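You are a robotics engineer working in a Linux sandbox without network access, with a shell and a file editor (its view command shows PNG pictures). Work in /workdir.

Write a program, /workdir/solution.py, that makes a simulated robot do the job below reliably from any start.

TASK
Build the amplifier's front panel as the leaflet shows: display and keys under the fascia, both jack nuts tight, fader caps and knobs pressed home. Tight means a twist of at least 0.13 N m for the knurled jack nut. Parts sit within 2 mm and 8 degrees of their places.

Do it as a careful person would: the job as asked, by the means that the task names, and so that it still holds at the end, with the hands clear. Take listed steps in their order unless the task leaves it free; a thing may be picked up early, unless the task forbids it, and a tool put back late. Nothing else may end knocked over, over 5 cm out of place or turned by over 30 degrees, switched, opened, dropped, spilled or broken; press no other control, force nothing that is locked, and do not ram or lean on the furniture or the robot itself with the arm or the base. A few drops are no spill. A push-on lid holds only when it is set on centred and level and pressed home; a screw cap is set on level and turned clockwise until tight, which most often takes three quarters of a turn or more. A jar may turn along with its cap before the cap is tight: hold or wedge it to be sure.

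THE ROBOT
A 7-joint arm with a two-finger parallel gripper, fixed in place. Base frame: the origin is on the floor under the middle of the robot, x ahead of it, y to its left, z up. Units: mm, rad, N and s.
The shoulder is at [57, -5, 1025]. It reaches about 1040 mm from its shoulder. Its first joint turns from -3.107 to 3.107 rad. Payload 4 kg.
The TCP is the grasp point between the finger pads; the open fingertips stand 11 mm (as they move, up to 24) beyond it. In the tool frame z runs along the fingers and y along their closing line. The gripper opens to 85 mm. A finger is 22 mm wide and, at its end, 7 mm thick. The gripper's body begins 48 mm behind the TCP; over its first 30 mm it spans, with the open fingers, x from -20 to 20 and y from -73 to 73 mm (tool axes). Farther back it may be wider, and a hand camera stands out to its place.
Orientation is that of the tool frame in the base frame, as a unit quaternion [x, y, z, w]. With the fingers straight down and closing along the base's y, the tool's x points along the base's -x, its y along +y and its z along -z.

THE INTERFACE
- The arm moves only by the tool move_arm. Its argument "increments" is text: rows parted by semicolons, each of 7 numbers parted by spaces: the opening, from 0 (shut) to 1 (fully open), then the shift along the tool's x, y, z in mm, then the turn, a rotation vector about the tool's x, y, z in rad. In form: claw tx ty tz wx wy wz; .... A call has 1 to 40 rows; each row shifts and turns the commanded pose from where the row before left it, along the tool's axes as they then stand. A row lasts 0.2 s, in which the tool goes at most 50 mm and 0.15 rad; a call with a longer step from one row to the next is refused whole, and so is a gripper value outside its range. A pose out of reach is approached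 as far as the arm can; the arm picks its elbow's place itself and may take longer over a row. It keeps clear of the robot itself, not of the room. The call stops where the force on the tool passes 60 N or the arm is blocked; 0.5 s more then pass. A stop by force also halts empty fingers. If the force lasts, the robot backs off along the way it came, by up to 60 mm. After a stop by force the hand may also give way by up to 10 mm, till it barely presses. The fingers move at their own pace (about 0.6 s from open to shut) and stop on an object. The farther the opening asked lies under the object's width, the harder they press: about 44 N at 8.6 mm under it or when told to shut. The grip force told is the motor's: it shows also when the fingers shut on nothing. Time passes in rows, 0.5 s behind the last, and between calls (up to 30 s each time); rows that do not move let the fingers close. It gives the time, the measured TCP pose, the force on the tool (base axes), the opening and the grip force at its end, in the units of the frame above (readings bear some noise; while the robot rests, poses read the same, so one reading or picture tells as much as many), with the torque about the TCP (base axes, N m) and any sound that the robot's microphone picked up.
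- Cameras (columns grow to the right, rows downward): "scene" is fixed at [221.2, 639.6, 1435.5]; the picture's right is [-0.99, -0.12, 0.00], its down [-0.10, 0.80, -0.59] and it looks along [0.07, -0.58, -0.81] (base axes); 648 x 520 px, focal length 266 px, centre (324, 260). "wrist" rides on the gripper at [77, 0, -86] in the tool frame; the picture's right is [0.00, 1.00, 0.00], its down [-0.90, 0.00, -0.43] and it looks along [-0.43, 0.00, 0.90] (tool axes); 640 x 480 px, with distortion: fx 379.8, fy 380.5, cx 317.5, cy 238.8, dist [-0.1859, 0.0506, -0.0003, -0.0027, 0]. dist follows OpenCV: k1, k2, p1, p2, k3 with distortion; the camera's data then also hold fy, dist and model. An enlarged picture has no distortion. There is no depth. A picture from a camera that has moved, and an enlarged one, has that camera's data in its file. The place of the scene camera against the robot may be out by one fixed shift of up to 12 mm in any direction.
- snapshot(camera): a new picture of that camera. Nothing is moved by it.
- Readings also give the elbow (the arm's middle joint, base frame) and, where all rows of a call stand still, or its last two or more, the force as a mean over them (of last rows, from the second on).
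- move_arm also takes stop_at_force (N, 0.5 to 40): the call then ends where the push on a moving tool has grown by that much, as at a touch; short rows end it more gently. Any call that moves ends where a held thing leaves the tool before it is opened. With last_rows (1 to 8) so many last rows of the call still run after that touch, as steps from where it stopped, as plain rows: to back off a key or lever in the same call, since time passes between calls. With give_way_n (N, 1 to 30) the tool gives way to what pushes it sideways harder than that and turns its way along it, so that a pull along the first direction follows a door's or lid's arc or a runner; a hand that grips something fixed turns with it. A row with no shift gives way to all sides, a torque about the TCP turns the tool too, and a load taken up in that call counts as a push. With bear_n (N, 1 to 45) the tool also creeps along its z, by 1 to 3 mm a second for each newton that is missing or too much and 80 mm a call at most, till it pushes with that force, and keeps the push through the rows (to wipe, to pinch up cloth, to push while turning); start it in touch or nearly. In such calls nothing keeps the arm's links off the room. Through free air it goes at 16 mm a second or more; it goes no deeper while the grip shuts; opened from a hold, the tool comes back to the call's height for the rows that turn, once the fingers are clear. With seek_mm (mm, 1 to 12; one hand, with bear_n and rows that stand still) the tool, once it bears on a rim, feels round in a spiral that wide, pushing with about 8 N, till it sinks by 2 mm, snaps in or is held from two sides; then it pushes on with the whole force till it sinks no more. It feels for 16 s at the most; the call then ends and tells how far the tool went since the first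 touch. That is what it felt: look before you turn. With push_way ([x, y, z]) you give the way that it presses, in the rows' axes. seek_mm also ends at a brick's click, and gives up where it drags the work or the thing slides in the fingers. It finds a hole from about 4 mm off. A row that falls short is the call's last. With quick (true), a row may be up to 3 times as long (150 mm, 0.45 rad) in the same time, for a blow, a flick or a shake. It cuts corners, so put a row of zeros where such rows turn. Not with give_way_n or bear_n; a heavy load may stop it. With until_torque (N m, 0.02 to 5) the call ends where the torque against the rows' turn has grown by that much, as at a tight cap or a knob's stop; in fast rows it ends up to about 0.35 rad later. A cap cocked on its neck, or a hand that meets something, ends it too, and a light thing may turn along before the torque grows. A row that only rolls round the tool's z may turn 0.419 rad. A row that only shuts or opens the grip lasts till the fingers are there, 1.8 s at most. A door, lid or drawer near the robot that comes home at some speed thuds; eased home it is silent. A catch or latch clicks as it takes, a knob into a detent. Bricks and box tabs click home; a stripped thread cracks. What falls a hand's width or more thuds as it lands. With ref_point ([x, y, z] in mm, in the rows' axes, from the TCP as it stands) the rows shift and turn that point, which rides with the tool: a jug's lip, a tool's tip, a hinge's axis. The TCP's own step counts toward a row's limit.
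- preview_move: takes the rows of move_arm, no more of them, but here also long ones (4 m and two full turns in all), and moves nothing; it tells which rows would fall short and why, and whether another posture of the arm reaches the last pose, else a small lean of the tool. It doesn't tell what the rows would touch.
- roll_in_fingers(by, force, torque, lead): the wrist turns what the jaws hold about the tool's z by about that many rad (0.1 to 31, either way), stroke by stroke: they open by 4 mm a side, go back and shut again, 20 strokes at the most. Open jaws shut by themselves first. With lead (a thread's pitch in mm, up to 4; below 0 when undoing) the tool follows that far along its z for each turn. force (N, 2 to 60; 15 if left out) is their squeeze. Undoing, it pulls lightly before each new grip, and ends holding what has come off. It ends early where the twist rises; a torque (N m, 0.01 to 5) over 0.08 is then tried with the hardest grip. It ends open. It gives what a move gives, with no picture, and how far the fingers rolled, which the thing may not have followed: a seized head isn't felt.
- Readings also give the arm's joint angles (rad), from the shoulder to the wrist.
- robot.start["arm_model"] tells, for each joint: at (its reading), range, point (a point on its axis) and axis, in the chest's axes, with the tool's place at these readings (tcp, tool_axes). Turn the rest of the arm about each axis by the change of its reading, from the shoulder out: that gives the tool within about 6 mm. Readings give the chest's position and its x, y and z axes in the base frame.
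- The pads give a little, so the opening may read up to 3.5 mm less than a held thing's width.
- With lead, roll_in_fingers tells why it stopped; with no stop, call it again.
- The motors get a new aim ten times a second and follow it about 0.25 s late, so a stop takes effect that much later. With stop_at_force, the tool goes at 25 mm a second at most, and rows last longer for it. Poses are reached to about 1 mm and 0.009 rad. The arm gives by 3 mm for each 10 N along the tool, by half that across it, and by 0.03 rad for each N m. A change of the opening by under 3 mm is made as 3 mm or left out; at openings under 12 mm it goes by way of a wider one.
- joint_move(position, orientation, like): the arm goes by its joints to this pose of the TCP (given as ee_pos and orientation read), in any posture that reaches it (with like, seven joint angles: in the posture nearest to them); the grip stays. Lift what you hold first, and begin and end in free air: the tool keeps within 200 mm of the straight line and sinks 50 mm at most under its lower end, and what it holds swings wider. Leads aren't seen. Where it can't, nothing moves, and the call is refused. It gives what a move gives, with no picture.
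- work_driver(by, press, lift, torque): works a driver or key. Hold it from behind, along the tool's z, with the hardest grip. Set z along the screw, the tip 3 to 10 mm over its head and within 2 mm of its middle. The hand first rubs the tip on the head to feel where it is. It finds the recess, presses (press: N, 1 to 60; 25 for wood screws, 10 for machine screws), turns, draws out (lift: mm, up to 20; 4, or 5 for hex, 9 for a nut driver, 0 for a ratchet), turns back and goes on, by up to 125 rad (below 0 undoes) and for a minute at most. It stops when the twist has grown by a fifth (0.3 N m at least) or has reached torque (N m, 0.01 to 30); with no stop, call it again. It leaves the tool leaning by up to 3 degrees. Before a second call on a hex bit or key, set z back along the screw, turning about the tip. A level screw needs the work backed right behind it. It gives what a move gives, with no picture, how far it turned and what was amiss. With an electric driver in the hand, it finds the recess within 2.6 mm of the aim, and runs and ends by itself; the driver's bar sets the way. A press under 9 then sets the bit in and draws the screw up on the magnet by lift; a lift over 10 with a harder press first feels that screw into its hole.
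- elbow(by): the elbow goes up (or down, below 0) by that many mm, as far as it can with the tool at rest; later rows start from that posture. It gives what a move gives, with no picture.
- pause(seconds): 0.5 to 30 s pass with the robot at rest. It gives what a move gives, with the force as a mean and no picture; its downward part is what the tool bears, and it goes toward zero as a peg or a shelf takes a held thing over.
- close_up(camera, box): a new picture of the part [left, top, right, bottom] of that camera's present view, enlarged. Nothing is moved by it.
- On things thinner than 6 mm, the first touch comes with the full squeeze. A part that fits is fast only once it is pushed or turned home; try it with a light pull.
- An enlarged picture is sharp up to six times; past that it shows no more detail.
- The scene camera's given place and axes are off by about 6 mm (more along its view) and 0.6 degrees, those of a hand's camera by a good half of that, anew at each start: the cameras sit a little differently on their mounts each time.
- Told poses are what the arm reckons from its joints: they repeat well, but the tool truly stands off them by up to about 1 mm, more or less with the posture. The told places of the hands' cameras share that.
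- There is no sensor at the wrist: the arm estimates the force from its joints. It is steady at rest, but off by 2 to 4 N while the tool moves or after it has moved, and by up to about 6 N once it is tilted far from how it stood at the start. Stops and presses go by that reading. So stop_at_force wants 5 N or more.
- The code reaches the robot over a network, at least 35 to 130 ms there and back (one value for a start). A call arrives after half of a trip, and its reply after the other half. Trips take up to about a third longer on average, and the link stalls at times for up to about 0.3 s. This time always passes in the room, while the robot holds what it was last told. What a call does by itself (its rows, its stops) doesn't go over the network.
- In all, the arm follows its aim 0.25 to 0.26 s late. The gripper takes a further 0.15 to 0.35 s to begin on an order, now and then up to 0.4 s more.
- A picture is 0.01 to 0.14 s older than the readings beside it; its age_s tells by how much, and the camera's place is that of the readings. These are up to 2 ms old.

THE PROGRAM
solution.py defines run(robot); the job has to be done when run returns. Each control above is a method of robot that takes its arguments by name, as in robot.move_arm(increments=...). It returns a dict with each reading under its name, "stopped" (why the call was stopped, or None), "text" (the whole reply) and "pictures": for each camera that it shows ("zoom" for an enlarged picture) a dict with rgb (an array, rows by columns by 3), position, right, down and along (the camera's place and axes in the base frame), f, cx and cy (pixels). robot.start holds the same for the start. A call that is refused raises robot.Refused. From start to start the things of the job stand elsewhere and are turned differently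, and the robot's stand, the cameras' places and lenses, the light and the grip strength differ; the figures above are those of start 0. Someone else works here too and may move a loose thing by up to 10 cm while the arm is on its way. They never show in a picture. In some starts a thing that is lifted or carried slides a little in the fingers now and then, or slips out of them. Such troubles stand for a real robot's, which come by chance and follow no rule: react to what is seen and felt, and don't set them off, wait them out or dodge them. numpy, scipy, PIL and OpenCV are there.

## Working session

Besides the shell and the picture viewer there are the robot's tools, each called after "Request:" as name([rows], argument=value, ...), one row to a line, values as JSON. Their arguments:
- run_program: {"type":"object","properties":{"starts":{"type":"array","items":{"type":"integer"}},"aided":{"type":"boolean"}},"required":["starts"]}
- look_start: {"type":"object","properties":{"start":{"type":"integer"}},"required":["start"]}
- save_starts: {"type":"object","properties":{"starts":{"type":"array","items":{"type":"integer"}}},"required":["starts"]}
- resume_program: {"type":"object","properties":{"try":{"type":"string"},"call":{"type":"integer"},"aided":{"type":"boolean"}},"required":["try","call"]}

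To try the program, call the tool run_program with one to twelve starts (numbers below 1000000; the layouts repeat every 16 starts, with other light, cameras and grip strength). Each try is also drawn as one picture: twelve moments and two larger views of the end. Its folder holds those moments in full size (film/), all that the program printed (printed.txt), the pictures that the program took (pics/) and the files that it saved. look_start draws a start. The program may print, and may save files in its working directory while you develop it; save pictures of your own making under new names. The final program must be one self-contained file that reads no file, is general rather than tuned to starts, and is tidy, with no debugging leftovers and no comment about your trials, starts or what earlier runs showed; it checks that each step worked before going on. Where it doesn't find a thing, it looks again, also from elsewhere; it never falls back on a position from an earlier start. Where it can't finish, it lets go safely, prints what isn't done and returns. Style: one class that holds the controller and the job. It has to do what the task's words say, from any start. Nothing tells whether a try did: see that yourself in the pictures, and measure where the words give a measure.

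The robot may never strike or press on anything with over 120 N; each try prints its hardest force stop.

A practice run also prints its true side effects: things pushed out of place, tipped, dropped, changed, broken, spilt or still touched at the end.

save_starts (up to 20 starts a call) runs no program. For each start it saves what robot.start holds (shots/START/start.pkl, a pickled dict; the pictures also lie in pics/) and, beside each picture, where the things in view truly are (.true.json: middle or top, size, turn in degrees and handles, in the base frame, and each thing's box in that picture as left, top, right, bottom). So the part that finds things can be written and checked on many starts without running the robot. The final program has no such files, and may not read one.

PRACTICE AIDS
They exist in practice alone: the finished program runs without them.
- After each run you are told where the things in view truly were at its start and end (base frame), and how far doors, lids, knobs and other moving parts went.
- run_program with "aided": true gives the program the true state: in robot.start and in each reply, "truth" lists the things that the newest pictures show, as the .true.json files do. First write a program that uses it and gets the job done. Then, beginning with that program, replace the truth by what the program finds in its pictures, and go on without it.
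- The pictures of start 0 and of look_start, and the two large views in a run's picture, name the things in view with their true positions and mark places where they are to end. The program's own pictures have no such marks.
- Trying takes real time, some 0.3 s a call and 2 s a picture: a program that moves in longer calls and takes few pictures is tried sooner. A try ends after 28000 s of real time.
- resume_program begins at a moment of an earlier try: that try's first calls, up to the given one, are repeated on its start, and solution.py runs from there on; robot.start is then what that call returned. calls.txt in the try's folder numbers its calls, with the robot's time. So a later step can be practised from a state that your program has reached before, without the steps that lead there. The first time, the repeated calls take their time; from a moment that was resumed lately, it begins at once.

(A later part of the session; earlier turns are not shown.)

```bash
cd /workdir; cat dev/p3b_find.py dev/p3c_room.py
```

```text
def ground_at(x, y):
    """The height of what lies under a place of the panel frame."""
    for body in (FOAM, JOB_BOARD):
        low, high = body.corners[0].min(0), body.corners[0].max(0)
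        if low[0] < x < high[0] and low[1] < y < high[1]:
            return high[2]
    return BENCH_TOP


def resting(kind, rest):
    """The part's pose when it is turned by rest and lies centred on the plane z = 0."""
    corners = carry(turn(*rest), np.vstack(kind.shape.corners))
    x, y, _ = (corners.min(0) + corners.max(0)) / 2
    return shift(-x, -y, -corners[:, 2].min()) @ turn(*rest)


def middle_of(thing):
    return carry(thing.pose, thing.kind.middle * UP)


def board_blue(view, panel):
    """The job board's colour in a view."""
    rgb, clear = colours_at(view, plan_grid(panel, span(340, 5), span(150, 5) - 95, 0))
    blue = rgb[clear & (rgb[..., 2] > 1.05 * rgb[..., 0]) & (rgb[..., 2] > rgb[..., 1])]
    return np.median(blue, 0) if len(blue) > 50 else np.array([115, 138, 160], np.float32)


def plan_of(view, panel, covers):
    """The bench from above, and how much each place differs from its surroundings.

    covers are the hulls of the big things whose places are known.
    """
    plan = Record(cell=2.0, z=6.0, eye=carry(inverse(panel), view.camera[:3, 3]), panel=panel, blue=board_blue(view, panel))
    plan.xs, plan.ys = span(460, plan.cell), span(240, plan.cell) - 100
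    points = plan_grid(panel, plan.xs, plan.ys, plan.z)
    plan.rgb, plan.clear = colours_at(view, points)
    bare = plan.clear.copy()
    bare[bare] = ~hidden(points[bare], view.camera[:3, 3], covers)
    rgb = np.log(np.where(bare[..., None], plan.rgb, plan.blue) + 20)
    gaps = []
    for axis in (0, 1):
        padded = np.pad(np.moveaxis(rgb, axis, 0), ((40, 40), (0, 0), (0, 0)), "reflect")
        usual = np.sort([padded[k:k + rgb.shape[axis]] for k in range(0, 81, 8)], 0)[5]
        gaps.append(np.abs(rgb - np.moveaxis(usual, 0, axis)).max(2))
    plan.oddness = np.minimum(np.minimum(*gaps) / 0.35, 1) * bare
    return plan


def odd_spots(plan):
    """The places on the bench where a loose part may lie."""
    on_bench = (np.abs(plan.ys + 98) < 200)[:, None] & (np.abs(plan.xs) < 410)
    oddness = cv2.GaussianBlur(plan.oddness * on_bench, (0, 0), 2.5)
    spots = []
    while oddness.max() > 0.42 and len(spots) < 50:
        row, column = np.unravel_index(oddness.argmax(), oddness.shape)
        spots.append((plan.xs[column], plan.ys[row]))
        cv2.circle(oddness, (int(column), int(row)), 7, 0, -1)
    return spots


def appearance(kind, pose, plan):
    """The likeliest colour of a part at this pose, and how well the plan bears out such a part."""
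    corners = np.vstack(kind.shape.corners)
    rays = carry(inverse(plan.panel) @ pose, corners) - plan.eye
    cells = ((plan.eye + rays * (plan.z - plan.eye[2]) / rays[:, 2:])[:, :2] - [plan.xs[0], plan.ys[0]]) / plan.cell
    whole, core = [cv2.fillConvexPoly(np.zeros(plan.clear.shape, np.uint8), cv2.convexHull(
        np.rint(share * cells + (1 - share) * cells.mean(0)).astype(np.int32)), 1) for share in (1.05, 0.75)]
    red, green, blue = np.log((np.array(cv2.mean(plan.rgb, core)[:3]) + 10) / (plan.blue + 10))
    seen = np.array([red - green, blue - green, (red + green + blue) / 3])
    gaps = {name: np.linalg.norm((seen - COLOURS[name]) * [1, 1, 0.6]) for name in kind.colours}
    colour = min(gaps, key=gaps.get)
    return Record(colour=colour, match=math.exp(-(gaps[colour] / 0.45) ** 4), fill=cv2.mean(plan.oddness, core)[0],
                  whole=plan.clear[whole > 0].all())


def best_lying(kind, rest, spot, view, panel):
    """The best match, near a spot, of a part that lies in one of its ways."""
    limit, step = 14 if kind is VOLUME else 10, 2
    period = 2 * PI if rest[0] % PI or rest[1] else kind.symmetry
    centre = kind.middle * UP
    pose = panel @ shift(*spot, ground_at(*spot)) @ resting(kind, rest)
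    turns = np.arange(0, period or 0.1, PI / 10)
    pose = search(kind.shape, spun(pose, turns, centre), grid(limit, step), [view], 0.6 * step, 60).pose
    turns = span(0.16, 0.053) if period else [0]
    return search(kind.shape, spun(pose, turns, centre), grid(step, step / 3), [view], 0.6)


def things_in(view, plan, thorough):
    """The loose parts that a wide view shows whole; if thorough, also those that have toppled."""
    spots = odd_spots(plan)
    guesses, things = [], []
    for toppled in (False, True)[:1 + thorough]:
        for spot in spots:
            upright = plan.panel @ shift(*spot, ground_at(*spot))
            if any(thing.merit > 0.6 and within(thing, carry(upright, 6 * UP), 10) for thing in things):
                continue
            for kind in SMALL_KINDS:
                if appearance(kind, upright, plan).match < 0.02:
                    continue
                for rest in kind.rests if toppled else [UPRIGHT]:
                    found = best_lying(kind, rest, spot, view, plan.panel)
                    looks = appearance(kind, found.pose, plan)
                    merit = found.score * looks.match * min(1.0, looks.fill / 0.7)
                    guesses.append(Record(kind=kind, colour=looks.colour, pose=found.pose, whole=looks.whole,
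                                          merit=merit * (0.8 if toppled else 1)))
            things = []
            for guess in sorted(guesses, key=lambda g: -g.merit):
                if guess.merit > 0.25 and not any(overlap(guess, thing) for thing in things):
                    things.append(guess)
    return [thing for thing in things if thing.whole]


def refit(thing, view, slack=2.0):
    """The part's pose on the bench, measured again in a close view."""
    return fit(thing.kind.shape, thing.pose, [view], (slack, slack, 0.2, 0.01, 0.01, 0.05 * slack), (2, 1.5, 1, 0.7),
               frame=shift(*middle_of(thing)))


def identify(guess, view, plan):
    """The part that a close view shows where a guess lies, if any."""
    spot = carry(inverse(plan.panel), middle_of(guess))[:2]
    best = Record(merit=0.0)
    for toppled in (False, True):
        for kind in SMALL_KINDS:
            if appearance(kind, plan.panel @ shift(*spot, ground_at(*spot)), plan).match < 0.02:
                continue
            for rest in kind.rests if toppled else [UPRIGHT]:
                found = refit(Record(kind=kind, pose=best_lying(kind, rest, spot, view, plan.panel).pose), view)
                looks = appearance(kind, found.pose, plan)
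                merit = found.support * min(1.0, looks.match / 0.6) * (0.92 if toppled else 1)
                note("    id", kind.name, looks.colour, rest, "%.2f %.2f" % (found.support, looks.match))  #D
                if merit > best.merit:
                    best = Record(kind=kind, colour=looks.colour, pose=found.pose, merit=merit)
        if best.merit > 0.7:
            break
    return best if best.merit > 0.5 else None


def held_in(view, kind, held):
    """A part's pose in the hand: where it was taken, or where it has sunk or swung to between the pads."""
    pose = view.tool @ held
    pinch = rigid(view.tool[:3, :3], carry(pose, kind.pinch * UP))
    swings = [pinch @ turn(y=angle) @ inverse(pinch) @ pose for angle in span(0.4, 0.05)]
    slides = np.array(list(itertools.product(span(7, 0.7), [0], span(7, 0.7) + 3))) @ pinch[:3, :3].T
    sunk = search(kind.shape, [pose], np.outer(np.arange(0, 10, 0.4), -UP), [view], 0.5).pose
    swung = search(kind.shape, swings, slides, [view], 0.5).pose
    fits = [fit(kind.shape, start, [view], (0.7, 0.7, 1, 0.02, 0.02, 0.02), (2, 1.5, 1, 0.7, 0.5), frame=pinch)
            for start in (pose, sunk)]
    fits.append(fit(kind.shape, swung, [view], (2, 0.7, 2, 0.02, 0.1, 0.02), (1.5, 1, 1, 0.7, 0.5), frame=pinch))
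    found = fits[np.argmax([found.count * likelihood for found, likelihood in zip(fits, (1, 0.8, 0.6))])]
    note("  held", *["%.2f/%d" % (f.support, f.count) for f in fits], six_of(inverse(pinch) @ found.pose @ inverse(pose) @ pinch) * S)  #D
    note("  SLID") if found is not fits[0] else None  #D
    keep("held", view, kind=kind.name, pose=found.pose, prior=pose)  #D
    return inverse(view.tool) @ found.pose if found.support > 0.35 else None


def within(thing, point, margin):
    half = np.array(thing.kind.size) / 2
    return np.all(np.abs(carry(inverse(thing.pose), point) - half[2] * UP) < half + margin)


def overlap(a, b):
    return within(a, middle_of(b), 5) or within(b, middle_of(a), 5)


def mosaic(views, panel, xs, ys, z):
    """The bench from above, each place from the nearest view, scaled to the board's blue in it."""
    points = plan_grid(panel, xs, ys, z)
    colours, nearest = np.zeros(points.shape), np.full(points.shape[:2], np.inf)
    for view in views:
        rgb, clear = colours_at(view, points)
        distance = np.linalg.norm(points - view.camera[:3, 3], axis=2)
        clear &= distance < nearest
        colours[clear], nearest[clear] = (rgb[clear] + 10) / (board_blue(view, panel) + 10), distance[clear]
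    x, y = np.meshgrid(xs, ys)
    return colours, np.isfinite(nearest) & (y > BENCH_EDGE) & ((abs(x) > 172) | (abs(y) > 56))


def slab(length, width, rim):
    def pattern(x, y):
        outside = np.maximum(abs(x) - length / 2, abs(y) - width / 2)
        return np.where(outside < 0, 1.0, np.where(outside < rim, -0.5, 0.0))
    return pattern


def rough_display(views, panel):
    """Where a dark grey slab lies."""
    xs, ys = span(420, 2.0), span(220, 2.0) - 110
    colours, known = mosaic(views, panel, xs, ys, 4)
    red, green, blue = np.moveaxis(np.log(colours + 1e-3), -1, 0)
    tint = np.hypot(red - green - 0.12, blue - green + 0.14)
    grey = np.clip(np.minimum((0.15 - green) / 0.15, (0.11 - tint - 0.1 * green) / 0.04), -1, 1)
    grey = cv2.morphologyEx(np.where(known, grey, -1), cv2.MORPH_CLOSE, np.ones((5, 5))) * known
    found = best_match(grey * (abs(xs) < 386), xs, ys, slab(66, 24, 8), 46, np.radians(range(0, 180, 5)))
    x, y = found.pose[:2, 3]
    return panel @ found.pose @ shift(z=ground_at(x, y) - 4)


def rough_fascia(views, panel):
    """Where a big pale plate lies; which way round is left open."""
    xs, ys = span(420, 3.0), span(220, 3.0) - 110
    colours, known = mosaic(views, panel, xs, ys, PLATE)
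    red, green, blue = np.moveaxis(np.log(colours + 1e-3), -1, 0)
    pale = np.clip(np.minimum((red - blue - 0.17) / 0.1, (green + 0.25) / 0.15), -1, 1)
    return panel @ best_match(pale * known, xs, ys, slab(320, 88, 14), 186, np.radians(range(0, 180, 2))).pose


def fascia_in(views, guess):
    """The fascia near a guess, the right way round."""
    fits = []
    for pose in spun(guess, (0, PI)):
        rough = search(FASCIA, spun(pose, span(0.04, 0.01)), grid(12, 1.5), views, 1.5, 300)
        fits.append(fit(FASCIA, rough.pose, views, (3, 3, 2, 0.01, 0.01, 0.02), (3, 2, 1.5, 1)))
    return max(fits, key=lambda found: found.support)


def squareness(pose, view):
    """How squarely a view meets the upper face of a thing at this pose."""
    return unit(view.camera[:3, 3] - pose[:3, 3]) @ pose[:3, 2]


def lettering(pose, views):
    """How well green print shows on the display: much on its left (its digits), less on its right (its unit)."""
    xs = span(27, 0.5)
    points = plan_grid(pose, xs, span(7, 0.5), 17.3)
    merits = []
    for view in views:
        if squareness(pose, view) > 0.4:
            rgb, clear = colours_at(view, points)
            greenness = np.log((rgb[..., 1] + 10) / (rgb[..., 0] + 10))
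            printed = (greenness > np.percentile(greenness, 30) + 0.15) * clear
            merits.append(2 * printed[:, xs < -8].mean() - printed[:, xs > 8].mean())
    return np.mean(merits or [0.0])


def display_in(views, guess):
    """The display near a guess, however it lies; where no print shows, its face is turned away."""
    centre = shift(z=DISPLAY.middle)
    tries = []
    for roll, pitch in itertools.product(np.arange(0, PI, PI / 10), span(0.4, 0.2)):
        poses = [guess @ centre @ turn(z=yaw) @ turn(y=pitch) @ turn(x=roll) @ inverse(centre) for yaw in span(0.3, 0.1)]
        tries.append(search(DISPLAY_BODY, poses, grid(15, 3, span(9, 3)), views, 2.0, 50))
    fits = [fit(DISPLAY_BODY, rough.pose, views, (4, 4, 4, 0.2, 0.15, 0.1), (4, 3, 2, 1.5, 1))
            for rough in sorted(tries, key=lambda rough: -rough.score)[:8]]
    body = max(fits, key=lambda found: found.support).pose
    ways = [body @ centre @ turn(*flip) @ inverse(centre) for flip in ((0, 0, 0), (0, 0, PI), (PI, 0, 0), (0, PI, 0))]
    body = max(ways, key=lambda pose: lettering(pose, views) - 0.1 * max(squareness(pose, view) for view in views))
    tries = [search(DISPLAY.shape, [body @ centre @ turn(x=roll) @ inverse(centre)], grid(3, 0.75, span(3, 0.75)), views, 0.6)
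             for roll in span(0.56, 0.07)]
    fits = [fit(DISPLAY.shape, rough.pose, views, (1, 1, 1, 0.1, 0.05, 0.05), (1.5, 1.5, 1, 0.8, 0.7), frame=body @ centre)
            for rough in tries]
    return max(fits, key=lambda found: found.support)


# ---------------------------------------------------------------- room for the hand

@functools.lru_cache(None)
def hand_points(opening):
    """Points on the outside of the fingers, the gripper, its camera and the wrist, in the tool frame."""
    def block(xs, ys, zs, pitch):
        axes = [np.linspace(low, high, 1 + math.ceil(abs(high - low) / pitch)) for low, high in (xs, ys, zs)]
        return np.array(list(itertools.product(*axes)))

    tip, half = tip_reach(opening), opening / 2
    blocks = [block((-40, 40), (-48, 48), (-300, -70), 40), block((40, 102), (-48, 48), (-125, -68), 16)]
    for side in (-1, 1):
        blocks += [block((-8, 8), (side * half, side * (half + 6.5)), (tip, tip), 2.5),
                   block((-11, 11), (side * half, side * (half + 6.5)), (tip - 2.5, tip - 2.5), 2.5),
                   block((-8, 8), (side * (half + 7), side * (half + 11)), (tip - 6, tip - 6), 2.5),
                   block((-8, 8), (side * (half + 13), side * (half + 13)), (tip - 30, tip - 10), 3),
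                   block((-15, 15), (side * (half + 5), side * (half + 19)), (tip - 33, tip - 33), 4),
                   block((-20, 20), (side * half, side * (half + 33)), (-70, tip - 43), 8)]
    return np.vstack(blocks)


def height_map(panel, bodies):
    """The heights over the panel frame, on a 1 mm grid, of the bench and of (shape, pose) bodies on it."""
    room = Record(origin=np.array([-620, -520]), frame=inverse(panel))
    x, y = np.meshgrid(np.arange(1240) + room.origin[0], np.arange(840) + room.origin[1])
    heights = np.where(y < BENCH_EDGE - 10, -200, np.where(abs(x) > 420, 40, BENCH_TOP))
    heights = np.where((y > 95) & (x > LEAFLET_LEFT), 3 * (y - 90), heights).astype(np.float32)
    bodies = [(JOB_BOARD, panel), (FOAM, panel), (BOARD, panel), *bodies]
    blocks = [carry(room.frame @ pose, corners) for shape, pose in bodies for corners in shape.corners]
    for corners in sorted(blocks, key=lambda corners: corners[:, 2].max()):
        outline = cv2.convexHull(np.rint(corners[:, :2] - room.origin).astype(np.int32))
        cv2.fillConvexPoly(heights, outline, float(corners[:, 2].max()))
    room.grown = {margin: cv2.dilate(heights, cv2.getStructuringElement(cv2.MORPH_ELLIPSE, (2 * margin + 1,) * 2))
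                  for margin in (1, 3, 6)}
    return room


def crowding(room, pose, openings):
    """How close the hand comes to things at a pose; infinite if it would touch."""
    points = carry(room.frame @ pose, np.vstack([hand_points(opening) for opening in openings]))
    column, row = np.rint(points[:, :2] - room.origin).astype(int).clip(0, (1239, 839)).T
    gaps = [(points[:, 2] - heights[row, column]).min() for heights in room.grown.values()]
    return np.inf if gaps[0] < 1.0 else 0.5 * (gaps[1] < 1.0) + 0.1 * (gaps[2] < 1.0) + 0.2 * max(0.0, 2.5 - gaps[0])


def alike(kind, pose):
    """All the poses in which the part looks the same."""
    return [pose @ turn(z=angle) for angle in np.arange(0, 2 * PI - 0.01, kind.symmetry or PI / 12)]


def grasps_of(kind):
    """The ways to take a part: poses of the tool in the part's frame."""
    for yaw in np.arange(0, (kind.symmetry or 0.1) - 0.01, PI / 2):
        width = kind.size[0] if round(yaw / (PI / 2)) % 2 else kind.size[1]
        for pitch, y in itertools.product(np.radians(range(-180, 180, 5)), span(5, 5) if width > 40 else [0]):
            pinch = shift(0, y, kind.middle + (kind.pinch - kind.middle) * math.cos(pitch)) @ pointing_down(yaw, pitch)
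            for aside, depth in itertools.product(span(9, 3), (4, 2, 0)):
                yield Record(tool=pinch @ shift(aside, 0, depth - tip_reach(width)), width=width,
                             cost=0.02 * (4 - depth) ** 2 + 0.1 * (abs(aside) + abs(y)) + 0.005 * width)


def fascia_grasps():
    """The ways to take the fascia: by a post and the bar of a handle."""
    for x, y, yaw, pitch in itertools.product((-HANDLE_X, HANDLE_X), (-26, 26), (-PI / 2, PI / 2), span(0.3, 0.05)):
        tool = shift(x, y, 9) @ pointing_down(yaw, pitch) @ shift(z=-tip_reach(8))
        yield Record(tool=tool, width=8, cost=0.2 * (y * yaw < 0))


def free_spots(room, radius):
    """The places on the job board that lie farthest from everything else."""
    bare = (np.abs(room.grown[1]) < 0.5).astype(np.uint8)
    bare[-room.origin[1] - 70:] = 0
    clearance = cv2.distanceTransform(bare, cv2.DIST_L2, 5)
    spots = []
    while len(spots) < 7 and clearance.max() > radius:
        row, column = np.unravel_index(clearance.argmax(), clearance.shape)
        spots.append(room.origin + (column, row))
        cv2.circle(clearance, (int(column), int(row)), 55, 0, -1)
    return spots
```

```bash
cd /workdir; cat dev/p4_arm.py dev/xh.py dev/xa.py dev/xe.py
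```

```text
# ---------------------------------------------------------------- the arm

FULL_OPENING = 85.0
UPPER_ARM, FOREARM, HAND = 420.8, 314.4, 309.5
NEAR_REACH, FAR_REACH = 272.0, 716.0
CLEAR_HEIGHT = 125.0
TAKE_GAP, RELEASE_GAP = 11, 5
NUT_OPENING, NUT_GRIP = 24, tip_reach(18) - 3.5
TIGHT_TWIST, TWIST_DOUBT = 0.13, 0.09
HARDEST_PRESS = 45.0
DOWN = rigid(np.diag([-1.0, 1.0, -1.0]))


def pointing_down(yaw, pitch=0.0):
    """The tool's axes when its camera looks toward yaw; pitch swings the fingers toward the camera."""
    return turn(z=yaw) @ DOWN @ turn(y=pitch)


def righted(pose):
    """The tool's pose, leaning by 0.3 rad at most."""
    axis = unit(np.cross(UP, pose[:3, 2]))
    return rigid((turn(*axis * max(0.0, lean(pose @ DOWN) - 0.3)) @ pose)[:3, :3], pose[:3, 3])


def increments(poses, claws):
    rows = [(claw, *six_of(inverse(a) @ b)) for claw, a, b in zip(claws, poses, poses[1:])]
    return "; ".join(" ".join(f"{value:.5f}" for value in row) for row in rows)


class PanelBuilder:
    """Controls the robot and does the job."""

    def __init__(self, robot):
        self.robot = robot
        self.reading = robot.start
        self.aim = self.tool
        self.claw = min(1.0, robot.start["width"] / FULL_OPENING)
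        joints = robot.start["arm_model"]["point"]
        self.shoulder = np.array([*joints[0][:2], joints[1][2]]) + robot.start["chest position"]
        self.lens = view_of(robot.start["pictures"]["wrist"])
        self.mounts = [inverse(self.tool) @ self.lens.told]
        self.mount_error = np.eye(4)
        self.panel = self.fascia = self.display = self.load = None
        self.covered = self.snapped = False
        self.unloaded = np.zeros(3)
        self.loose, self.mounted = [], []

    # ------------------------------------------------------------ moving

    @property
    def tool(self):
        return rigid(Rotation.from_quat(self.reading["orientation"]).as_matrix(), self.reading["ee_pos"])

    def wrist_of(self, pose):
        return pose[:3, 3] - HAND * pose[:3, 2] - self.shoulder

    def posture(self, pose):
        """The joint angles at a pose, with the elbow straight over the line from shoulder to wrist."""
        x, y, z = wrist = self.wrist_of(pose)
        distance, bearing = np.linalg.norm(wrist), math.atan2(y, x)
        elbow = math.acos(np.clip((distance ** 2 - UPPER_ARM ** 2 - FOREARM ** 2) / (2 * UPPER_ARM * FOREARM), -1, 1))
        upper = math.acos(z / distance) - math.atan2(FOREARM * math.sin(elbow), UPPER_ARM + FOREARM * math.cos(elbow))
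        hand = turn(y=-upper - elbow) @ turn(z=-bearing) @ pose
        return [bearing, upper, 0.0, elbow, -math.atan2(hand[1, 2], hand[0, 2]), lean(hand),
                math.atan2(hand[2, 1], hand[2, 0])]

    def overreach(self, pose):
        """1 if the wrist would lie too far out or be bent too much, -1 if too close in or too little, else 0."""
        distance = np.linalg.norm(self.wrist_of(pose))
        if not NEAR_REACH < distance < FAR_REACH:
            return np.sign(distance - NEAR_REACH)
        twist, bend = self.posture(pose)[4:6]
        return 1 if bend > 1.95 else -int(math.sin(bend) * math.cos(twist) < 0.12)

    def leaned_into_reach(self, pose, pivot):
        axis = unit(np.cross(pivot - self.shoulder, UP))
        swing = shift(*pivot) @ turn(*(axis * 0.01 * self.overreach(pose))) @ shift(*-pivot)
        for _ in range(70):
            if not self.overreach(pose):
                break
            pose = swing @ pose
        return pose

    def strain(self, pose):
        """How awkward a pose is for the arm; infinite beyond its limits."""
        if lean(pose @ DOWN) > 1.2 or self.overreach(pose):
            return np.inf
        elbow, _, bend, roll = self.posture(pose)[3:]
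        near_limits = np.maximum([0.6 - elbow, 2 * (bend - 1.75), 4 * (abs(roll) - 2.6)], 0)
        return np.inf if abs(roll) > 2.94 else lean(pose @ DOWN) + 0.04 * roll ** 2 + near_limits.sum()

    def take_posture(self, pose):
        self.reading = self.robot.joint_move(position=pose[:3, 3].tolist(), like=self.posture(pose),
                                             orientation=Rotation.from_matrix(pose[:3, :3]).as_quat().tolist())
        self.aim = pose

    def yaw_between(self, start, end):
        """The turn about the upright from one pose to another, the way round that the last joint allows."""
        first, last = self.posture(start), self.posture(end)
        rough = last[6] - first[6] + wrap(last[0] - first[0])
        return rough + six_of(end @ inverse(turn(z=rough) @ start))[5]

    def path(self, start, end, stride=30.0, swing=0.12):
        """Poses on the line from start to end."""
        yaw = self.yaw_between(start, end)
        tilt = six_of(end @ inverse(turn(z=yaw) @ start))[3:]
        way = end[:3, 3] - start[:3, 3]
        count = max(1, math.ceil(max(np.linalg.norm(way) / stride, np.linalg.norm(tilt + yaw * UP) / swing)))
        return [rigid((turn(*tilt * t) @ turn(z=yaw * t) @ start)[:3, :3], start[:3, 3] + way * t)
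                for t in np.arange(1, count + 1) / count]

    def follow(self, poses, claws=None, **options):
        """Run the arm's aim through the poses; true if nothing stopped it."""
        claws = claws or [self.claw] * len(poses)
        self.claw = claws[-1]
        for first in range(0, len(poses), 40):
            rows = [self.aim] + poses[first:first + 40]
            self.reading = self.robot.move_arm(increments=increments(rows, claws[first:]), **options)
            for sound in re.findall(r"\b(snap|pop)\b", self.reading["text"]):
                self.snapped = sound == "snap"
            self.aim = self.tool if self.reading["stopped"] else rows[-1]
            if self.reading["stopped"]:
                return False
        return True

    def arrived(self):
        """Whether the tool, in free air, has got to its aim; the aim takes up what it lags by."""
        lag = six_of(inverse(self.aim) @ self.tool)
        astray = np.linalg.norm(lag[:3]) > 4 or np.linalg.norm(lag[3:]) > 0.04
        note("  astray", lag * S, self.reading["joint angles"]) if astray else None  #D
        self.aim = self.aim @ motion(lag * (1 if astray else 0.7))
        return not astray

    def move(self, *stations, stride=30.0, swing=0.12, **options):
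        """Move through free air; true if the arm got there."""
        poses = [self.aim]
        for station in stations:
            poses += self.path(poses[-1], station, stride, swing)
        return self.follow(poses[1:], **options) and self.arrived()

    def settle(self, pose, stride=10.0):
        """Move to a pose and correct what the arm misses it by."""
        for _ in range(4):
            self.move(pose, stride=stride)
            if np.linalg.norm((self.tool - pose)[:3, 3] * [1, 1, 0.4]) < 0.45:
                break

    def way_over(self, goal, height):
        """Stations from here to a goal, at least so high over the job board between them."""
        level = max(self.aim[2, 3], goal[2, 3], self.panel[2, 3] + height)
        stations = [shift(z=level - pose[2, 3]) @ righted(pose) for pose in (self.aim, goal)] + [goal]
        return [self.leaned_into_reach(pose, pose[:3, 3]) for pose in stations]

    def travel(self, goal):
        """Go to a pose over everything on the bench; where the arm's posture has drifted, take it anew."""
        arrived = self.move(*self.way_over(goal, CLEAR_HEIGHT))
        drift = np.subtract(self.reading["joint angles"], self.posture(self.tool))
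        if not self.reading["stopped"] and (not arrived or np.abs(drift[4:]).max() > 0.7):
            note("  posture", drift)  #D
            lifted, over, goal = self.way_over(goal, 190)
            self.move(lifted)
            with contextlib.suppress(self.robot.Refused):
                self.take_posture(over)
            self.move(over, goal)

    def set_opening(self, opening):
        self.claw = float(np.clip(opening / FULL_OPENING, 0, 1))
        self.follow([self.aim])

    # ------------------------------------------------------------ looking

    @property
    def mount(self):
        """The hand camera's pose on the tool, as the robot tells it."""
        return self.mounts[0] @ motion(np.mean([six_of(inverse(self.mounts[0]) @ m) for m in self.mounts], 0))

    def look(self, point=None, width=None, opening=0.0):
        """A picture of the hand camera: all of it, or so many mm round a point."""
        if point is None:
            picture = self.robot.snapshot(camera="wrist")["pictures"]["wrist"]
        else:
            seen = carry(inverse(self.tool @ self.mount @ self.mount_error), point)
            size = np.array(self.lens.rgb.shape[1::-1])
            half = size / 2 * min(1.0, self.lens.focal[0] * width / seen[2] / size[0])
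            middle = np.clip(pixels(self.lens, seen), half, size - half)
            box = [int(value) for value in (*(middle - half), *(middle + half))]
            picture = self.robot.close_up(camera="wrist", box=box)["pictures"]["zoom"]
        view = view_of(picture)
        self.mounts.append(inverse(self.tool) @ view.told)
        view.opening = max(opening, self.reading["width"])
        view.tool = view.told @ inverse(self.mount)
        view.camera = view.told @ self.mount_error
        view.hand = moved(finger_hulls(view.opening, 0.0 if opening else 2.0), view.tool)
        return view

    def viewpoint(self, target, distance, yaw=-PI / 2, pitch=0.0, roll=0.0, rise=0.18):
        """A tool pose that shows a point, so far above the picture's middle; yaw is in the panel frame."""
        pose = rigid(self.panel[:3, :3]) @ pointing_down(yaw, pitch) @ turn(x=roll)
        pose[:3, 3] = target - carry(pose @ self.mount, unit(np.array([0, -rise, 1])) * distance)
        return self.leaned_into_reach(pose, target)

    def find_panel(self):
        """Find the control board, first roughly and then by its edges."""
        views = [view_of(self.robot.start["pictures"]["scene"])]
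        for x, distance in ((0, 400), (0, 460), (-120, 420), (120, 420), (0, 360)):
            self.panel = rough_panel(views)
            self.take_posture(self.viewpoint(carry(self.panel, (x, -60, 0)), distance, pitch=0.15))
            views.append(self.look())
            found = board_in(views[-1], board_in(views[-1], self.panel, 54).pose, 12)
            note("panel", round(found.support, 2), six_of(inverse(self.panel) @ found.pose) * S)  #D
            if found.support > 0.62:
                self.panel = found.pose
                return
        raise RuntimeError("the control board was not found")

    def calibrate(self):
        """Measure how the hand camera truly sits, and the panel frame, from views of the control board."""
        views, boards = [], []
        for distance in (190, 230):
            for yaw, pitch, roll in ((-PI, 0, 0), (-PI / 2, 0, 0.35), (-PI / 2, -0.4, 0), (-PI / 2, 0.3, 0),
                                     (-PI / 2, 0, -0.35), (0, 0, 0), (-PI / 2, 0, 0)):
                self.move(self.viewpoint(carry(self.panel, (0, 0, 30)), distance, yaw, pitch, roll))
                view = self.look()
                board = board_in(view, self.panel, 18)
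                note("cal %.2f" % board.support, end=" ")  #D
                if board.support > 0.68:
                    views.append(view)
                    boards.append(board)
            if len(views) >= 5:
                self.panel, self.mount_error = hand_eye(views, boards, self.panel)
                note(six_of(self.panel) * [1, 1, 1, 1e3, 1e3, 57.3], six_of(self.mount_error) * S)  #D
                return
        raise RuntimeError("the control board could not be measured")


import pickle,base64,zlib,time
np.set_printoptions(precision=2, suppress=True, linewidth=200)
S=np.array([1,1,1,1e3,1e3,1e3])
KINDS={k.name:k for k in SMALL_KINDS+(DISPLAY,)}
LOG=[]; CALLS=[0]; PICS=[0]
def note(*a,**k):
    with open('notes.txt','a') as f: print(*a,file=f,**k)
def keep(tag,view,**k):
    d={a:b for a,b in vars(view).items() if a not in('rgb','cache')}
    with open('log.pkl','ab') as f: pickle.dump(dict(tag=tag,view=d,**k),f)
    LOG.append(0)
class Counted:
    def __init__(s,robot): s.r=robot; s.start=robot.start; s.Refused=robot.Refused; s.truth=None
    def __getattr__(s,name):
        def call(**k):
            CALLS[0]+=1; r=getattr(s.r,name)(**k)
            odd=[l for l in r['text'].split('\n') if l.startswith('heard') and l!='heard: snap']
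            if r['stopped'] and 'until_torque' not in k or odd: note('  ** call',CALLS[0],name,r['stopped'],*odd,'w',r.get('width'),r.get('ee_pos'))
            if 'joint angles' in r:
                with open('joints.txt','a') as f: print(CALLS[0],r['clock'],'%.0f'%time.time(),*r['joint angles'],*r['ee_pos'],r['width'],*r['force'],file=f)
            if r.get('truth') and r.get('pictures'):
                s.truth=r['truth']
                with open('truth.pkl','ab') as f: pickle.dump((CALLS[0],r['truth']),f)
            return r
        return call
class Dev(PanelBuilder):
    skip=0; last=99
    def look(self,*a,**k):
        v=PanelBuilder.look(self,*a,**k); v.call=CALLS[0]; PICS[0]+=1; v.n=PICS[0]; open('npics','w').write(str(v.n)); return v
    def show(self,pose): return six_of(inverse(self.panel)@pose)*[1,1,1,57.3,57.3,57.3]
    def stock(self): return ' '.join('%s-%s%s(%.0f,%.0f)%.2f'%(t.colour[:3],t.kind.name[:3],'~'*(lean(t.pose)>.3),*carry(inverse(self.panel),middle_of(t))[:2],t.merit) for t in self.loose)
    def tell(self,p):
        if p is None: return note('  no plan')
        T=[q@p.grasp.tool for q in (p.start,p.goal)]; g=p.grasp.tool
        note("  plan %.2f"%p.cost,p.grasp.width,"lean %.2f %.2f"%tuple(lean(t@DOWN) for t in T),"roll %.2f %.2f"%tuple(self.posture(t)[6] for t in T),"tip",carry(g,tip_reach(p.grasp.width)*UP),'to',self.show(p.goal)[:3])
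    def spy(self):
        self.look(self.tool[:3,3],80)
        if self.robot.truth:
            t=min((t for t in self.robot.truth if 'nut' in t['name']),key=lambda t:np.linalg.norm(t['centre']-self.tool[:3,3]),default=None)
            note('  spy',t and (t['yaw'],t['centre'][2]))
    def prepare(self): self.find_panel(); self.calibrate(); self.survey()
    def checkpoint(self,left):
        n=len(self.steps())-len(left)
        if n>self.last: raise RuntimeError('END')
        note('==',n,left[0][0],'call',CALLS[0],'log',len(LOG),'t',self.reading['clock'],'cpu %.0f'%time.process_time())
        d={k:v for k,v in vars(self).items() if k not in('robot','reading','lens','loose','mounted','mounts')}
        d.update(skip=n,calls=CALLS[0],mounts=[self.mount]*30,lens={**vars(self.lens),'rgb':None,'cache':{}},loose=[{**vars(t),'kind':t.kind.name} for t in self.loose],mounted=[(k.name,p) for k,p in self.mounted])
        pickle.dump(d,open('state%d.pkl'%n,'wb'))
def revive(d):
    b=Dev.__new__(Dev); vars(b).update(d); CALLS[0]=d['calls']
    b.lens=Record(**d['lens']); b.lens.rgb=np.zeros((480,640,3),np.float32)
    b.loose=[Record(**{**t,'kind':KINDS[t['kind']]}) for t in d['loose']]; b.mounted=[(KINDS[k],p) for k,p in d['mounted']]
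    return b
def resumed(robot,state):
    b=revive(pickle.loads(zlib.decompress(base64.b64decode(state)))); b.robot=Counted(robot); b.reading=robot.start
    return b
def run(robot):
    Dev(Counted(robot)).build()
STATE=b'eJzVlg1QFFUcwO/gjpOB/KwkxDpNHUQDFPNryLd6JAqFH0hJg8Kyt+de7N1ee7dcNH6cBCfkqqQPHUxLM1RiBofQ8INaHEv8asbGcTIlS9EzR0IgZ8os7d3uHdQNdxxYfjxmuN33/7//+73/11ubovS5J2XiWAYj+UBcb4D800bOYMqLziQYlow2cLRFj7Msngf50EyWJBij2cJyhAVugLxS1IS8yqiVVDbAZFkh1Miz4So4H0Ymy5MVyQo7pJS8UmvJM5HORQG6ybC4SJIH8vJ4mJKSknQPDfFfsswCs4s1trvj41siKh3gylfyfkcKHeCtcdeDWkdVghHh6yLzJtuxWIjje0sd4MSWT3RrtzuEgfVJjV/GlwuHK+2ztFtNWL/p1YYZypWgQZcaty68GmQ1/lSi/+WmYCqr+aF982pM5nO0AogweAVB41aYCFqlWb6PmWI4WkuykFJQKudRqWD3QQPRy4BiTdg3p9AITenYYHMZGoElmGgwxMBwRksmybJMVzYkZyErtsIR8mMX790E+tKFEdtZTohcPnR6wPUsoM43Lf1TMai+Vh8kG81xwL5g0alLSE8dNfGWEJYqHDqxK3TEjWCsqDCsfGRjllBQ84FBNTMVpA1dMeQPpLenYs6NklvP+Hd8pQk3krRPzvB1uwN27nKAHadLNsMyB3Bb2DsJr405U4C55gW3nlu+OCJh5MSzFi8crcDetz0znFjlH2eQDjcTevyhgDZbFh61rSzyD1Sl1ZtNNKoTX6Qv3JrwY3r7WTA0JHf/rH4tgtvGoJcvHz10m8Vc8yDapeeWb9tnnX09oRuXavx0qYJmcC1M4VUEk0uypBYW8SqzETeZxMc+nNEpR8/e60DM+zI5Jv0eEOLEESjVgcKcozfB5AG8ksBp2gxf3RbAB4m1YYaLYKQv96QuGTXcLosCZ9jvNm1sahbsGTXUF/YLwu8lo24Wh6Ri5yoK0u+hTH+qtWicYdnzQrbs8kjy9dlg+OC6l3779FvwxJRVc2JvzxJiqqcsd677eMa+ttKmZqAu3/o+UZZW7497qKTe/pHIs6TRDMVuyy7JRi5WWBi6K0d2HlnW8mHT1wcWC7sz6Lixjc0gNPHz/P3lF4DoWnkulnXyxYQ76Miyd+uogwQOZNRBYW3dYEHnHEHz6m0p9M79GXOF2BU5+2rQOkJzJDG2sVmSy9b7lxFBBG4gWVRkC3gFhRu1KE68Useg+HXBHiAlQX+xGdZZpR2OWTGXJdJoYUkfy0T1c2Ypd743uHIGFY+li0VKaVHkOw2jp64/2SAQLW/MmPZzBcDHp8VGVcQJVecyc+c8q+uoI6m1EThBkSgMHK+kGcZMOtPOGRRFjh6djQ/JZWjOQKpzjEw2RMQMzXAsejDraVQPkFeYnGt8BS1jTG0MXeUAzemvjT22vrOhtF/YeT49YjXmmhfcem751T1xZekndF6C0sPOqLRSDI04UXWZUaRwFl3AVF8+IHvcP6/gpV1cwRq5HNqRAq9EUddb0CV47WLMTM2wLRzyEsXxwTpU/6yawE2QsvLKbBonciCV58sj7G1S+Re6sts+MpycWunoCMiWOzvuwhor5poHbj23PH/MJbO1dqVvjwzxzyOUjXqPWp0ITtNNSRvPH5cOQ62hrNRa3/BRA6+0JR++BgZs+oxuMF3tgMc29tXNXfw25poHbj23vK2KGFbQP/+/hQ9TV8dUneVIXiX2TFIrNs04nz3EZadL87b59Z77/ft9old+sYc4JvvFb0dfijlknpQ0vWZd0B2rh7xTT+xGp+L9ZKXKe80oe+UxYJz2GDD2fwwYM7tj9MLQU0a+z5uox6qNXFeXoL+wi7qD9ZB36omFrtP4CUsdvw9Gjz3+N8Y1vWec4sHgqTfVC0MrED+Df30QjK2Cx7uH3vhHgHGSxx6eelEPn9GW2A3jhIfPWD+vG0ZvTaanjHywhTG6Pot7H3XP6vC/wqXfBD9pqTv3cYU/+oy2tAfESHLRfwN6LrfN'
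def hard(robot):
    b=resumed(robot,STATE); b.aim=b.tool; b.claw=0.0; way=(-b.aim[2,:3]).tolist()
    def rep(t): note(t,b.reading['stopped'],b.reading['ee_pos'],b.reading['force'],b.snapped,b.reading['clock'])
    b.snapped=False; rep('start')
    b.follow([b.aim]*10,bear_n=45,push_way=way); rep('bear'); note(b.reading['text'][:300])
    b.follow([shift(z=-k)@b.aim for k in range(1,11)],bear_n=45,push_way=way); rep('down1')
    b.follow([shift(z=-2*k)@b.aim for k in range(1,8)],bear_n=45,push_way=way); rep('down2')
    for k in range(4):
        if not b.follow(b.path(b.aim,shift(z=-3)@b.aim,1.5)): break
        rep('plain')
    rep('end'); b.move(shift(z=40)@b.aim); rep('up'); b.move(shift(z=40)@b.aim); rep('up')
def drops(robot):
    b=Dev(Counted(robot)); b.prepare(); rng=np.random.default_rng(int(abs(b.panel[0,3])*100))
    todo=[(KEY,c) for c in KEY_PLACES]+[(DISPLAY,'black')]; lo=-150
    if heading(b.panel)>-0.3 or heading(b.panel)<-1.3:
        b.install_fascia(); b.survey(); lo=-30
        todo=[(NUT,'brass'),(FADER,'black'),(TONE,'blue'),(FADER,'black'),(VOLUME,'silver'),(TONE,'red'),(FADER,'black'),(TONE,'green'),(NUT,'brass')]
    fresh=list(b.loose); disp=b.display
    for kind,colour in todo:
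        b.loose=list(fresh); b.display=disp
        thing=b.find(kind,colour); fresh=[t for t in fresh if not overlap(t,thing)]
        goal=b.panel@shift(rng.uniform(lo,lo+150),rng.uniform(-45,35) if b.covered or rng.random()<.75 else rng.uniform(-150,-60),95)
        plan=b.plan(b.room(thing),alike(kind,thing.pose),alike(kind,goal),grasps_of(kind))
        if not plan or not b.take(thing,plan): continue
        b.travel(plan.goal@inverse(b.load.held)); b.set_opening(85); b.load=None; b.follow([b.aim]*8)
        note('== dropped',colour,kind.name,b.show(goal)[:2],'log',len(LOG))
        b.survey()
        views=[]
        for pitch,roll in ((-0.1,0.35),(-0.1,-0.35),(0.65,0)):
            b.travel(b.viewpoint(carry(goal,-65*UP),230,pitch=pitch,roll=roll)); keep('lost',b.look(carry(goal,-65*UP),130),kind=kind.name,colour=colour,panel=b.panel,covered_=b.covered,fascia_=b.fascia)
def run(robot):
    hard(robot) if robot.start['clock']>0 else drops(robot)
```

```bash
cd /workdir; sed -n 1,300p dev/p5_job.py
```

```text
    # ------------------------------------------------------------ finding the parts

    def covers(self):
        """The hulls of the big things on the bench."""
        hulls = moved(prism(oblong(0, 0, 340, 108), 0, 40).hulls + prism(oblong(-243, -218, 94, 40), 0, 11).hulls, self.panel)
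        if self.fascia is not None:
            hulls += moved(prism(oblong(0, 0, 326, 94), 0, 8).hulls + FASCIA.hulls, self.fascia)
        return hulls + self.mounted_hulls(self.panel)

    def mounted_hulls(self, panel):
        return [hull for kind, seat in self.mounted for hull in moved(kind.shape.hulls, panel @ seat)]

    def take_stock(self, view, thorough=False):
        """Bring the list of loose parts up to date with a wide view."""
        plan = plan_of(view, self.panel, self.covers())
        seen = things_in(view, plan, thorough)
        self.loose = seen + [thing for thing in self.loose if not appearance(thing.kind, thing.pose, plan).whole
                             and not any(overlap(thing, other) for other in seen)]
        return plan

    def survey(self, effort=0):
        """Look over the whole bench; each effort looks from elsewhere."""
        self.claw = 1.0
        views = []
        for x, y in ((0, -60), (260, -20), (260, -225), (0, -245), (-260, -225), (-260, -20)):
            self.travel(self.viewpoint(carry(self.panel, (x, y, 0)), 300 - 15 * effort,
                                       -PI / 2 + 0.25 * (0, 0, 1, -1)[effort], (0.15, 0.3)[effort % 2]))
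            views.append(self.look())
            keep("survey", views[-1])  #D
        if not self.covered:
            found = fascia_in(views, rough_fascia(views, self.panel))
            note("fascia %.2f" % found.support, self.show(found.pose))  #D
            self.fascia = found.pose if found.support > 0.5 else None
        if not self.mounted:
            self.display = rough_display(views, self.panel)
        for view in views:
            self.take_stock(view, effort > 0)
        note("stock", self.stock())  #D

    def inspect(self, guess):
        """Look closely at a guessed part and at its neighbours; gives the parts that are truly there."""
        point = middle_of(guess)
        self.claw = 1.0
        self.travel(self.viewpoint(point, 215, rise=0.0))
        view = self.look()
        keep("wide", view)  #D
        plan = self.take_stock(view)
        guesses = [guess] + [thing for thing in self.loose if np.linalg.norm(middle_of(thing) - point) < 50]
        things = []
        for index, guess in enumerate(guesses):
            if not any(overlap(guess, thing) for thing in things):
                self.loose = [thing for thing in self.loose if not overlap(guess, thing)]
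                view = self.look(middle_of(guess), 75)
                thing = identify(guess, view, plan)
                keep("close", view, **(dict(kind=thing.kind.name, pose=thing.pose) if thing else {}))  #D
                if thing and not any(overlap(thing, other) for other in things):
                    things.append(thing)
        self.loose += things
        return things

    def find_small(self, kind, colour):
        """Inspect the likeliest places for a part, until it is found."""
        tried = []
        for _ in range(5):
            guesses = [thing for thing in self.loose if not any(overlap(thing, other) for other in tried)
                       and thing.colour == colour]
            if not guesses:
                break
            tried.append(max(guesses, key=lambda thing: thing.merit + (thing.kind is kind)))
            for thing in self.inspect(tried[-1]):
                if thing.kind is kind and thing.colour == colour:
                    return thing
        return None

    def find_display(self):
        middle = carry(self.display, DISPLAY.middle * UP)
        self.claw = 1.0
        views = []
        stations = [self.viewpoint(middle, 230, pitch=pitch, roll=roll) for pitch, roll in ((-0.1, 0.35), (-0.1, -0.35), (0.65, 0))]
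        for _ in range(3):
            for station in stations:
                self.travel(station)
                views.append(self.look(middle, 140))
            found = display_in(views, self.display)
            face = found.pose[:3, 2] @ self.panel[:3, :3]
            if found.support < 0.3 or face[2] < -0.5 or lettering(found.pose, views) > 0.1:
                break
            stations = [min((self.viewpoint(middle, 230, math.atan2(-face[1], -face[0]) + aside, -0.2)
                             for aside in span(0.6, 0.3)), key=self.strain)]
        note("display %.2f" % found.support, self.show(found.pose))  #D
        for view in views: keep("display", view, kind="display", pose=found.pose, guess=self.display)  #D
        if found.support < 0.45:
            return None
        thing = Record(kind=DISPLAY, colour="black", pose=found.pose, merit=lettering(found.pose, views))
        self.loose = [other for other in self.loose if not overlap(thing, other)]
        return thing

    def find(self, kind, colour):
        for effort in range(4):
            if effort:
                self.survey(effort)
            thing = self.find_display() if kind is DISPLAY else self.find_small(kind, colour)
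            if thing:
                return thing
        raise RuntimeError(f"no {colour} {kind.name} was found")

    def panel_in(self, view, blockers=()):
        """Measure the panel frame anew in a view: the job board creeps, and the arm's errors vary by place."""
        shape, blockers = COVERED_BOARD if self.covered else BOARD, self.mounted_hulls(self.panel) + list(blockers)
        rough = search(shape, [self.panel], grid(6, 0.5), [view], 0.5, 300).pose
        near, far = [fit(shape, pose, [view], (1.5, 1.5, 0.5, 0.003, 0.003, 0.005), (2, 1.5, 1, 0.7), blockers)
                     for pose in (self.panel, rough)]
        found = far if far.support > near.support + 0.1 else near
        note("  panel %.2f" % found.support, found.count, six_of(inverse(self.panel) @ found.pose) * S)  #D
        keep("panel", view, **{"covered" if self.covered else "board": found.pose})  #D
        if found.support < 0.48:
            return self.panel
        self.panel = shift(*found.pose[:2, 3], self.panel[2, 3]) @ turn(z=heading(found.pose))
        self.fascia = self.panel @ FASCIA_SEAT if self.covered else self.fascia
        return found.pose

    # ------------------------------------------------------------ taking and setting down

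    def room(self, apart=None, fascia=True):
        bodies = [(thing.kind.shape, thing.pose) for thing in self.loose if apart is None or not overlap(thing, apart)]
        bodies += [(kind.shape, self.panel @ seat) for kind, seat in self.mounted]
        return height_map(self.panel, bodies + ([(FASCIA, self.fascia)] if fascia and self.fascia is not None else []))

    def awkwardness(self, room, tool, openings):
        """The cost of a pose of the hand; infinite if it is out of reach or touches something."""
        strain = self.strain(tool) if abs(tool[2, 1]) < 0.4 else np.inf
        return strain if strain == np.inf else strain + 2 * abs(tool[2, 1]) + crowding(room, tool, openings)

    def cheapest(self, room, poses, grasp, gap):
        """The least cost of a grasp at any of a thing's poses, and that pose."""
        costs = [self.awkwardness(room, pose @ grasp.tool, (grasp.width, grasp.width + gap)) for pose in poses]
        return min(costs), poses[int(np.argmin(costs))]

    def plan(self, room, starts, goals, grasps):
        """The best grasp that takes a thing from one of the starts to one of the goals, if any."""
        grasps = list(grasps)
        fingers = np.array([grasp.tool[:3, 2] for grasp in grasps]).reshape(-1, 3)
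        first, last = [np.arccos((-fingers @ np.array(poses)[:, 2, :3].T).max(1).clip(-1, 1)) for poses in (starts, goals)]
        bounds = first + 2 * last + [grasp.cost for grasp in grasps]
        best = Record(cost=np.inf)
        for index in np.argsort(bounds):
            if bounds[index] > min(best.cost, 5):
                break
            grasp = grasps[index]
            taking, start = self.cheapest(room, starts, grasp, TAKE_GAP)
            if taking < np.inf:
                leaving, goal = self.cheapest(room, goals, grasp, RELEASE_GAP)
                if grasp.cost + taking + 2 * leaving < best.cost:
                    best = Record(cost=grasp.cost + taking + 2 * leaving, grasp=grasp, start=start, goal=goal)
        return best if best.cost < np.inf else None

    @property
    def holding(self):
        return self.load is not None and self.reading["width"] > 0.6 * self.load.width

    def grip(self, tool, grasp):
        """Go down to a pose and shut the fingers; true if they hold something of the right width."""
        self.settle(shift(z=22) @ tool)
        if not self.move(tool, stride=4, stop_at_force=10):
            return False
        self.set_opening(0)
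        drift = six_of(inverse(tool) @ self.tool) * [1, 0, 1, 0, 1, 0]
        note("  grip", self.reading["width"], drift * S, self.reading["force"])  #D
        if abs(self.reading["width"] - grasp.width) > 2.5:
            self.set_opening(grasp.width + TAKE_GAP)
            return False
        self.load = Record(kind=None, width=grasp.width, held=inverse(grasp.tool @ motion(drift)))
        return True

    def take(self, thing, plan):
        """Take a part, if it still lies where it was seen."""
        grasp = plan.grasp
        self.claw = min(1.0, (grasp.width + TAKE_GAP) / FULL_OPENING)
        self.travel(shift(z=32) @ plan.start @ grasp.tool)
        view = self.look(middle_of(thing), 2 * max(thing.kind.size) + 20)
        found = refit(thing, view, 1.0)
        change = found.pose @ inverse(thing.pose)
        note("  take %.2f" % found.support, carry(change, middle_of(thing)) - middle_of(thing))  #D
        keep("take", view, kind=thing.kind.name, pose=found.pose)  #D
        if found.support < 0.4 or not self.grip(change @ plan.start @ grasp.tool, grasp):
            return False
        self.loose = [other for other in self.loose if not overlap(thing, other)]
        self.load.kind, self.load.colour = thing.kind, thing.colour
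        self.move(shift(z=25) @ self.aim, stride=12)
        return self.holding

    def bring(self, goal):
        """Carry the held part to a pose and see how it sits in the hand; true if it is still there."""
        kind = self.load.kind
        tool = goal @ inverse(self.load.held)
        if np.linalg.norm((tool - self.aim)[:2, 3]) < 10:
            self.move(tool)
        else:
            self.travel(tool)
        if self.holding:
            middle = carry(self.tool @ self.load.held, kind.middle * UP)
            held = held_in(self.look(middle, max(kind.size) + 38, self.reading["width"]), kind, self.load.held)
            self.load.held = self.load.held if held is None else held
        return self.holding

    def push(self, line, limit, floor):
        """Lower the tool toward a pose, giving way sideways, until a snap, a force or a height over the pose."""
        trace = []  #D
        while True:
            force = np.array(self.reading["force"]) - self.unloaded
            miss = (line - self.tool)[:3, 3]
            trace.append("%.1f,%.1f,%.1f F%.0f,%.0f,%.0f" % (*-miss @ self.panel[:3, :3], *force @ self.panel[:3, :3]) + "!" * self.snapped)  #D
            if self.snapped or force[2] > limit or -miss[2] < floor or (line - self.aim)[2, 3] > limit + 10:
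                break
            if force[2] < 5:
                step = shift(*0.6 * miss[:2], -2)
            else:
                step = shift(*(force - force.clip(-2, 2))[:2] / 3, -min(4, 1.5 + (limit - force[2]) / 2))
            if not self.follow(self.path(self.aim, step @ self.aim, 2)):
                break
        note("  push", " | ".join(trace))  #D
        return (self.tool - line)[2, 3]

    def ease(self):
        """Take the push off what the hand rests on."""
        self.follow(self.path(self.aim, self.tool, 8))

    def release(self):
        self.ease()
        self.set_opening(self.reading["width"] + RELEASE_GAP)
        self.load = None
        self.move(shift(z=32) @ self.aim, stride=10)

    def hover(self, pose):
        """Come to rest at a pose, ready to push from there."""
        self.settle(pose)
        self.unloaded = np.array(self.reading["force"])
        self.snapped = False

    def set_down(self, goal):
        """Put the held part on the bench, at a pose."""
        load = self.load
        if self.bring(shift(z=25) @ goal):
            self.hover(shift(z=3) @ goal @ inverse(load.held))
            self.push(goal @ inverse(load.held), 4, -1.5)
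            self.release()
            self.remember(load.kind, load.colour, goal)

    def remember(self, kind, colour, pose):
        if kind is DISPLAY:
            self.display = shift(*carry(pose, kind.middle * UP) - kind.middle * UP) @ turn(z=heading(pose))
        else:
            self.loose.append(Record(kind=kind, colour=colour, pose=pose, merit=1.0))

    def bench_poses(self, room, kind, rest):
        """Poses in which a part may be put down on the job board."""
        ways = [resting(kind, rest)]
        if rest[0] % PI:
            ways = [way for way in alike(kind, ways[0]) if abs(way[2, 0] * way[2, 1]) < 0.01]
        return [self.panel @ shift(*spot) @ turn(z=yaw) @ way for spot in free_spots(room, max(22, kind.size[0] / 2))
                for yaw in np.arange(0, 2 * PI, PI / 6) for way in ways]

    def stopovers(self, room, thing, goals, grasps):
        """Ever wider choices of where to lay a part down: ready for a goal, on its side, or as it lies."""
        kind = thing.kind
        fitting = [grasp for grasp in grasps if self.cheapest(room, goals, grasp, RELEASE_GAP)[0] < 1.5]
        upright = [(0.68, 0, 0), (-0.68, 0, 0)] if kind is DISPLAY else [UPRIGHT]
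        onward = [[self.plan(room, [pose], goals, fitting) for pose in self.bench_poses(room, kind, rest)] for rest in upright]
        for limit in (2.5, 3.5, 6):
            yield [[plan.start for plan in plans if plan and plan.cost < limit] for plans in onward]
        yield [self.bench_poses(room, kind, rest) for rest in kind.rests if rest != ON_HEAD]
        yield [self.bench_poses(room, kind, ON_HEAD)]

    def turn_over(self, thing, goals):
        """Lay a part down again, nearer to the way in which it goes on."""
        room, starts = self.room(thing), alike(thing.kind, thing.pose)
        grasps = list(grasps_of(thing.kind))
        taking = [grasp for grasp in grasps if self.cheapest(room, starts, grasp, TAKE_GAP)[0] < np.inf]
        for choices in self.stopovers(room, thing, goals, grasps):
            plans = [self.plan(room, starts, poses, taking) for poses in choices if poses]
            if any(plans):
                plan = min(filter(None, plans), key=lambda plan: plan.cost)
                self.tell(plan)  #D
                if self.take(thing, plan):
                    self.set_down(plan.goal)
                return
        raise RuntimeError(f"the {thing.kind.name} lies where the hand cannot take it")

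    def put_away(self):
        """Put whatever the hand still holds on the bench."""
        if self.holding and self.load.kind:
            room, load = self.room(), self.load
            goals = [goal for rest in [UPRIGHT] + load.kind.rests for goal in self.bench_poses(room, load.kind, rest)]
            self.set_down(min(goals, key=lambda goal: self.awkwardness(
                room, goal @ inverse(load.held), (load.width, load.width + RELEASE_GAP))))
        self.load = None

    # ------------------------------------------------------------ putting the parts on
```

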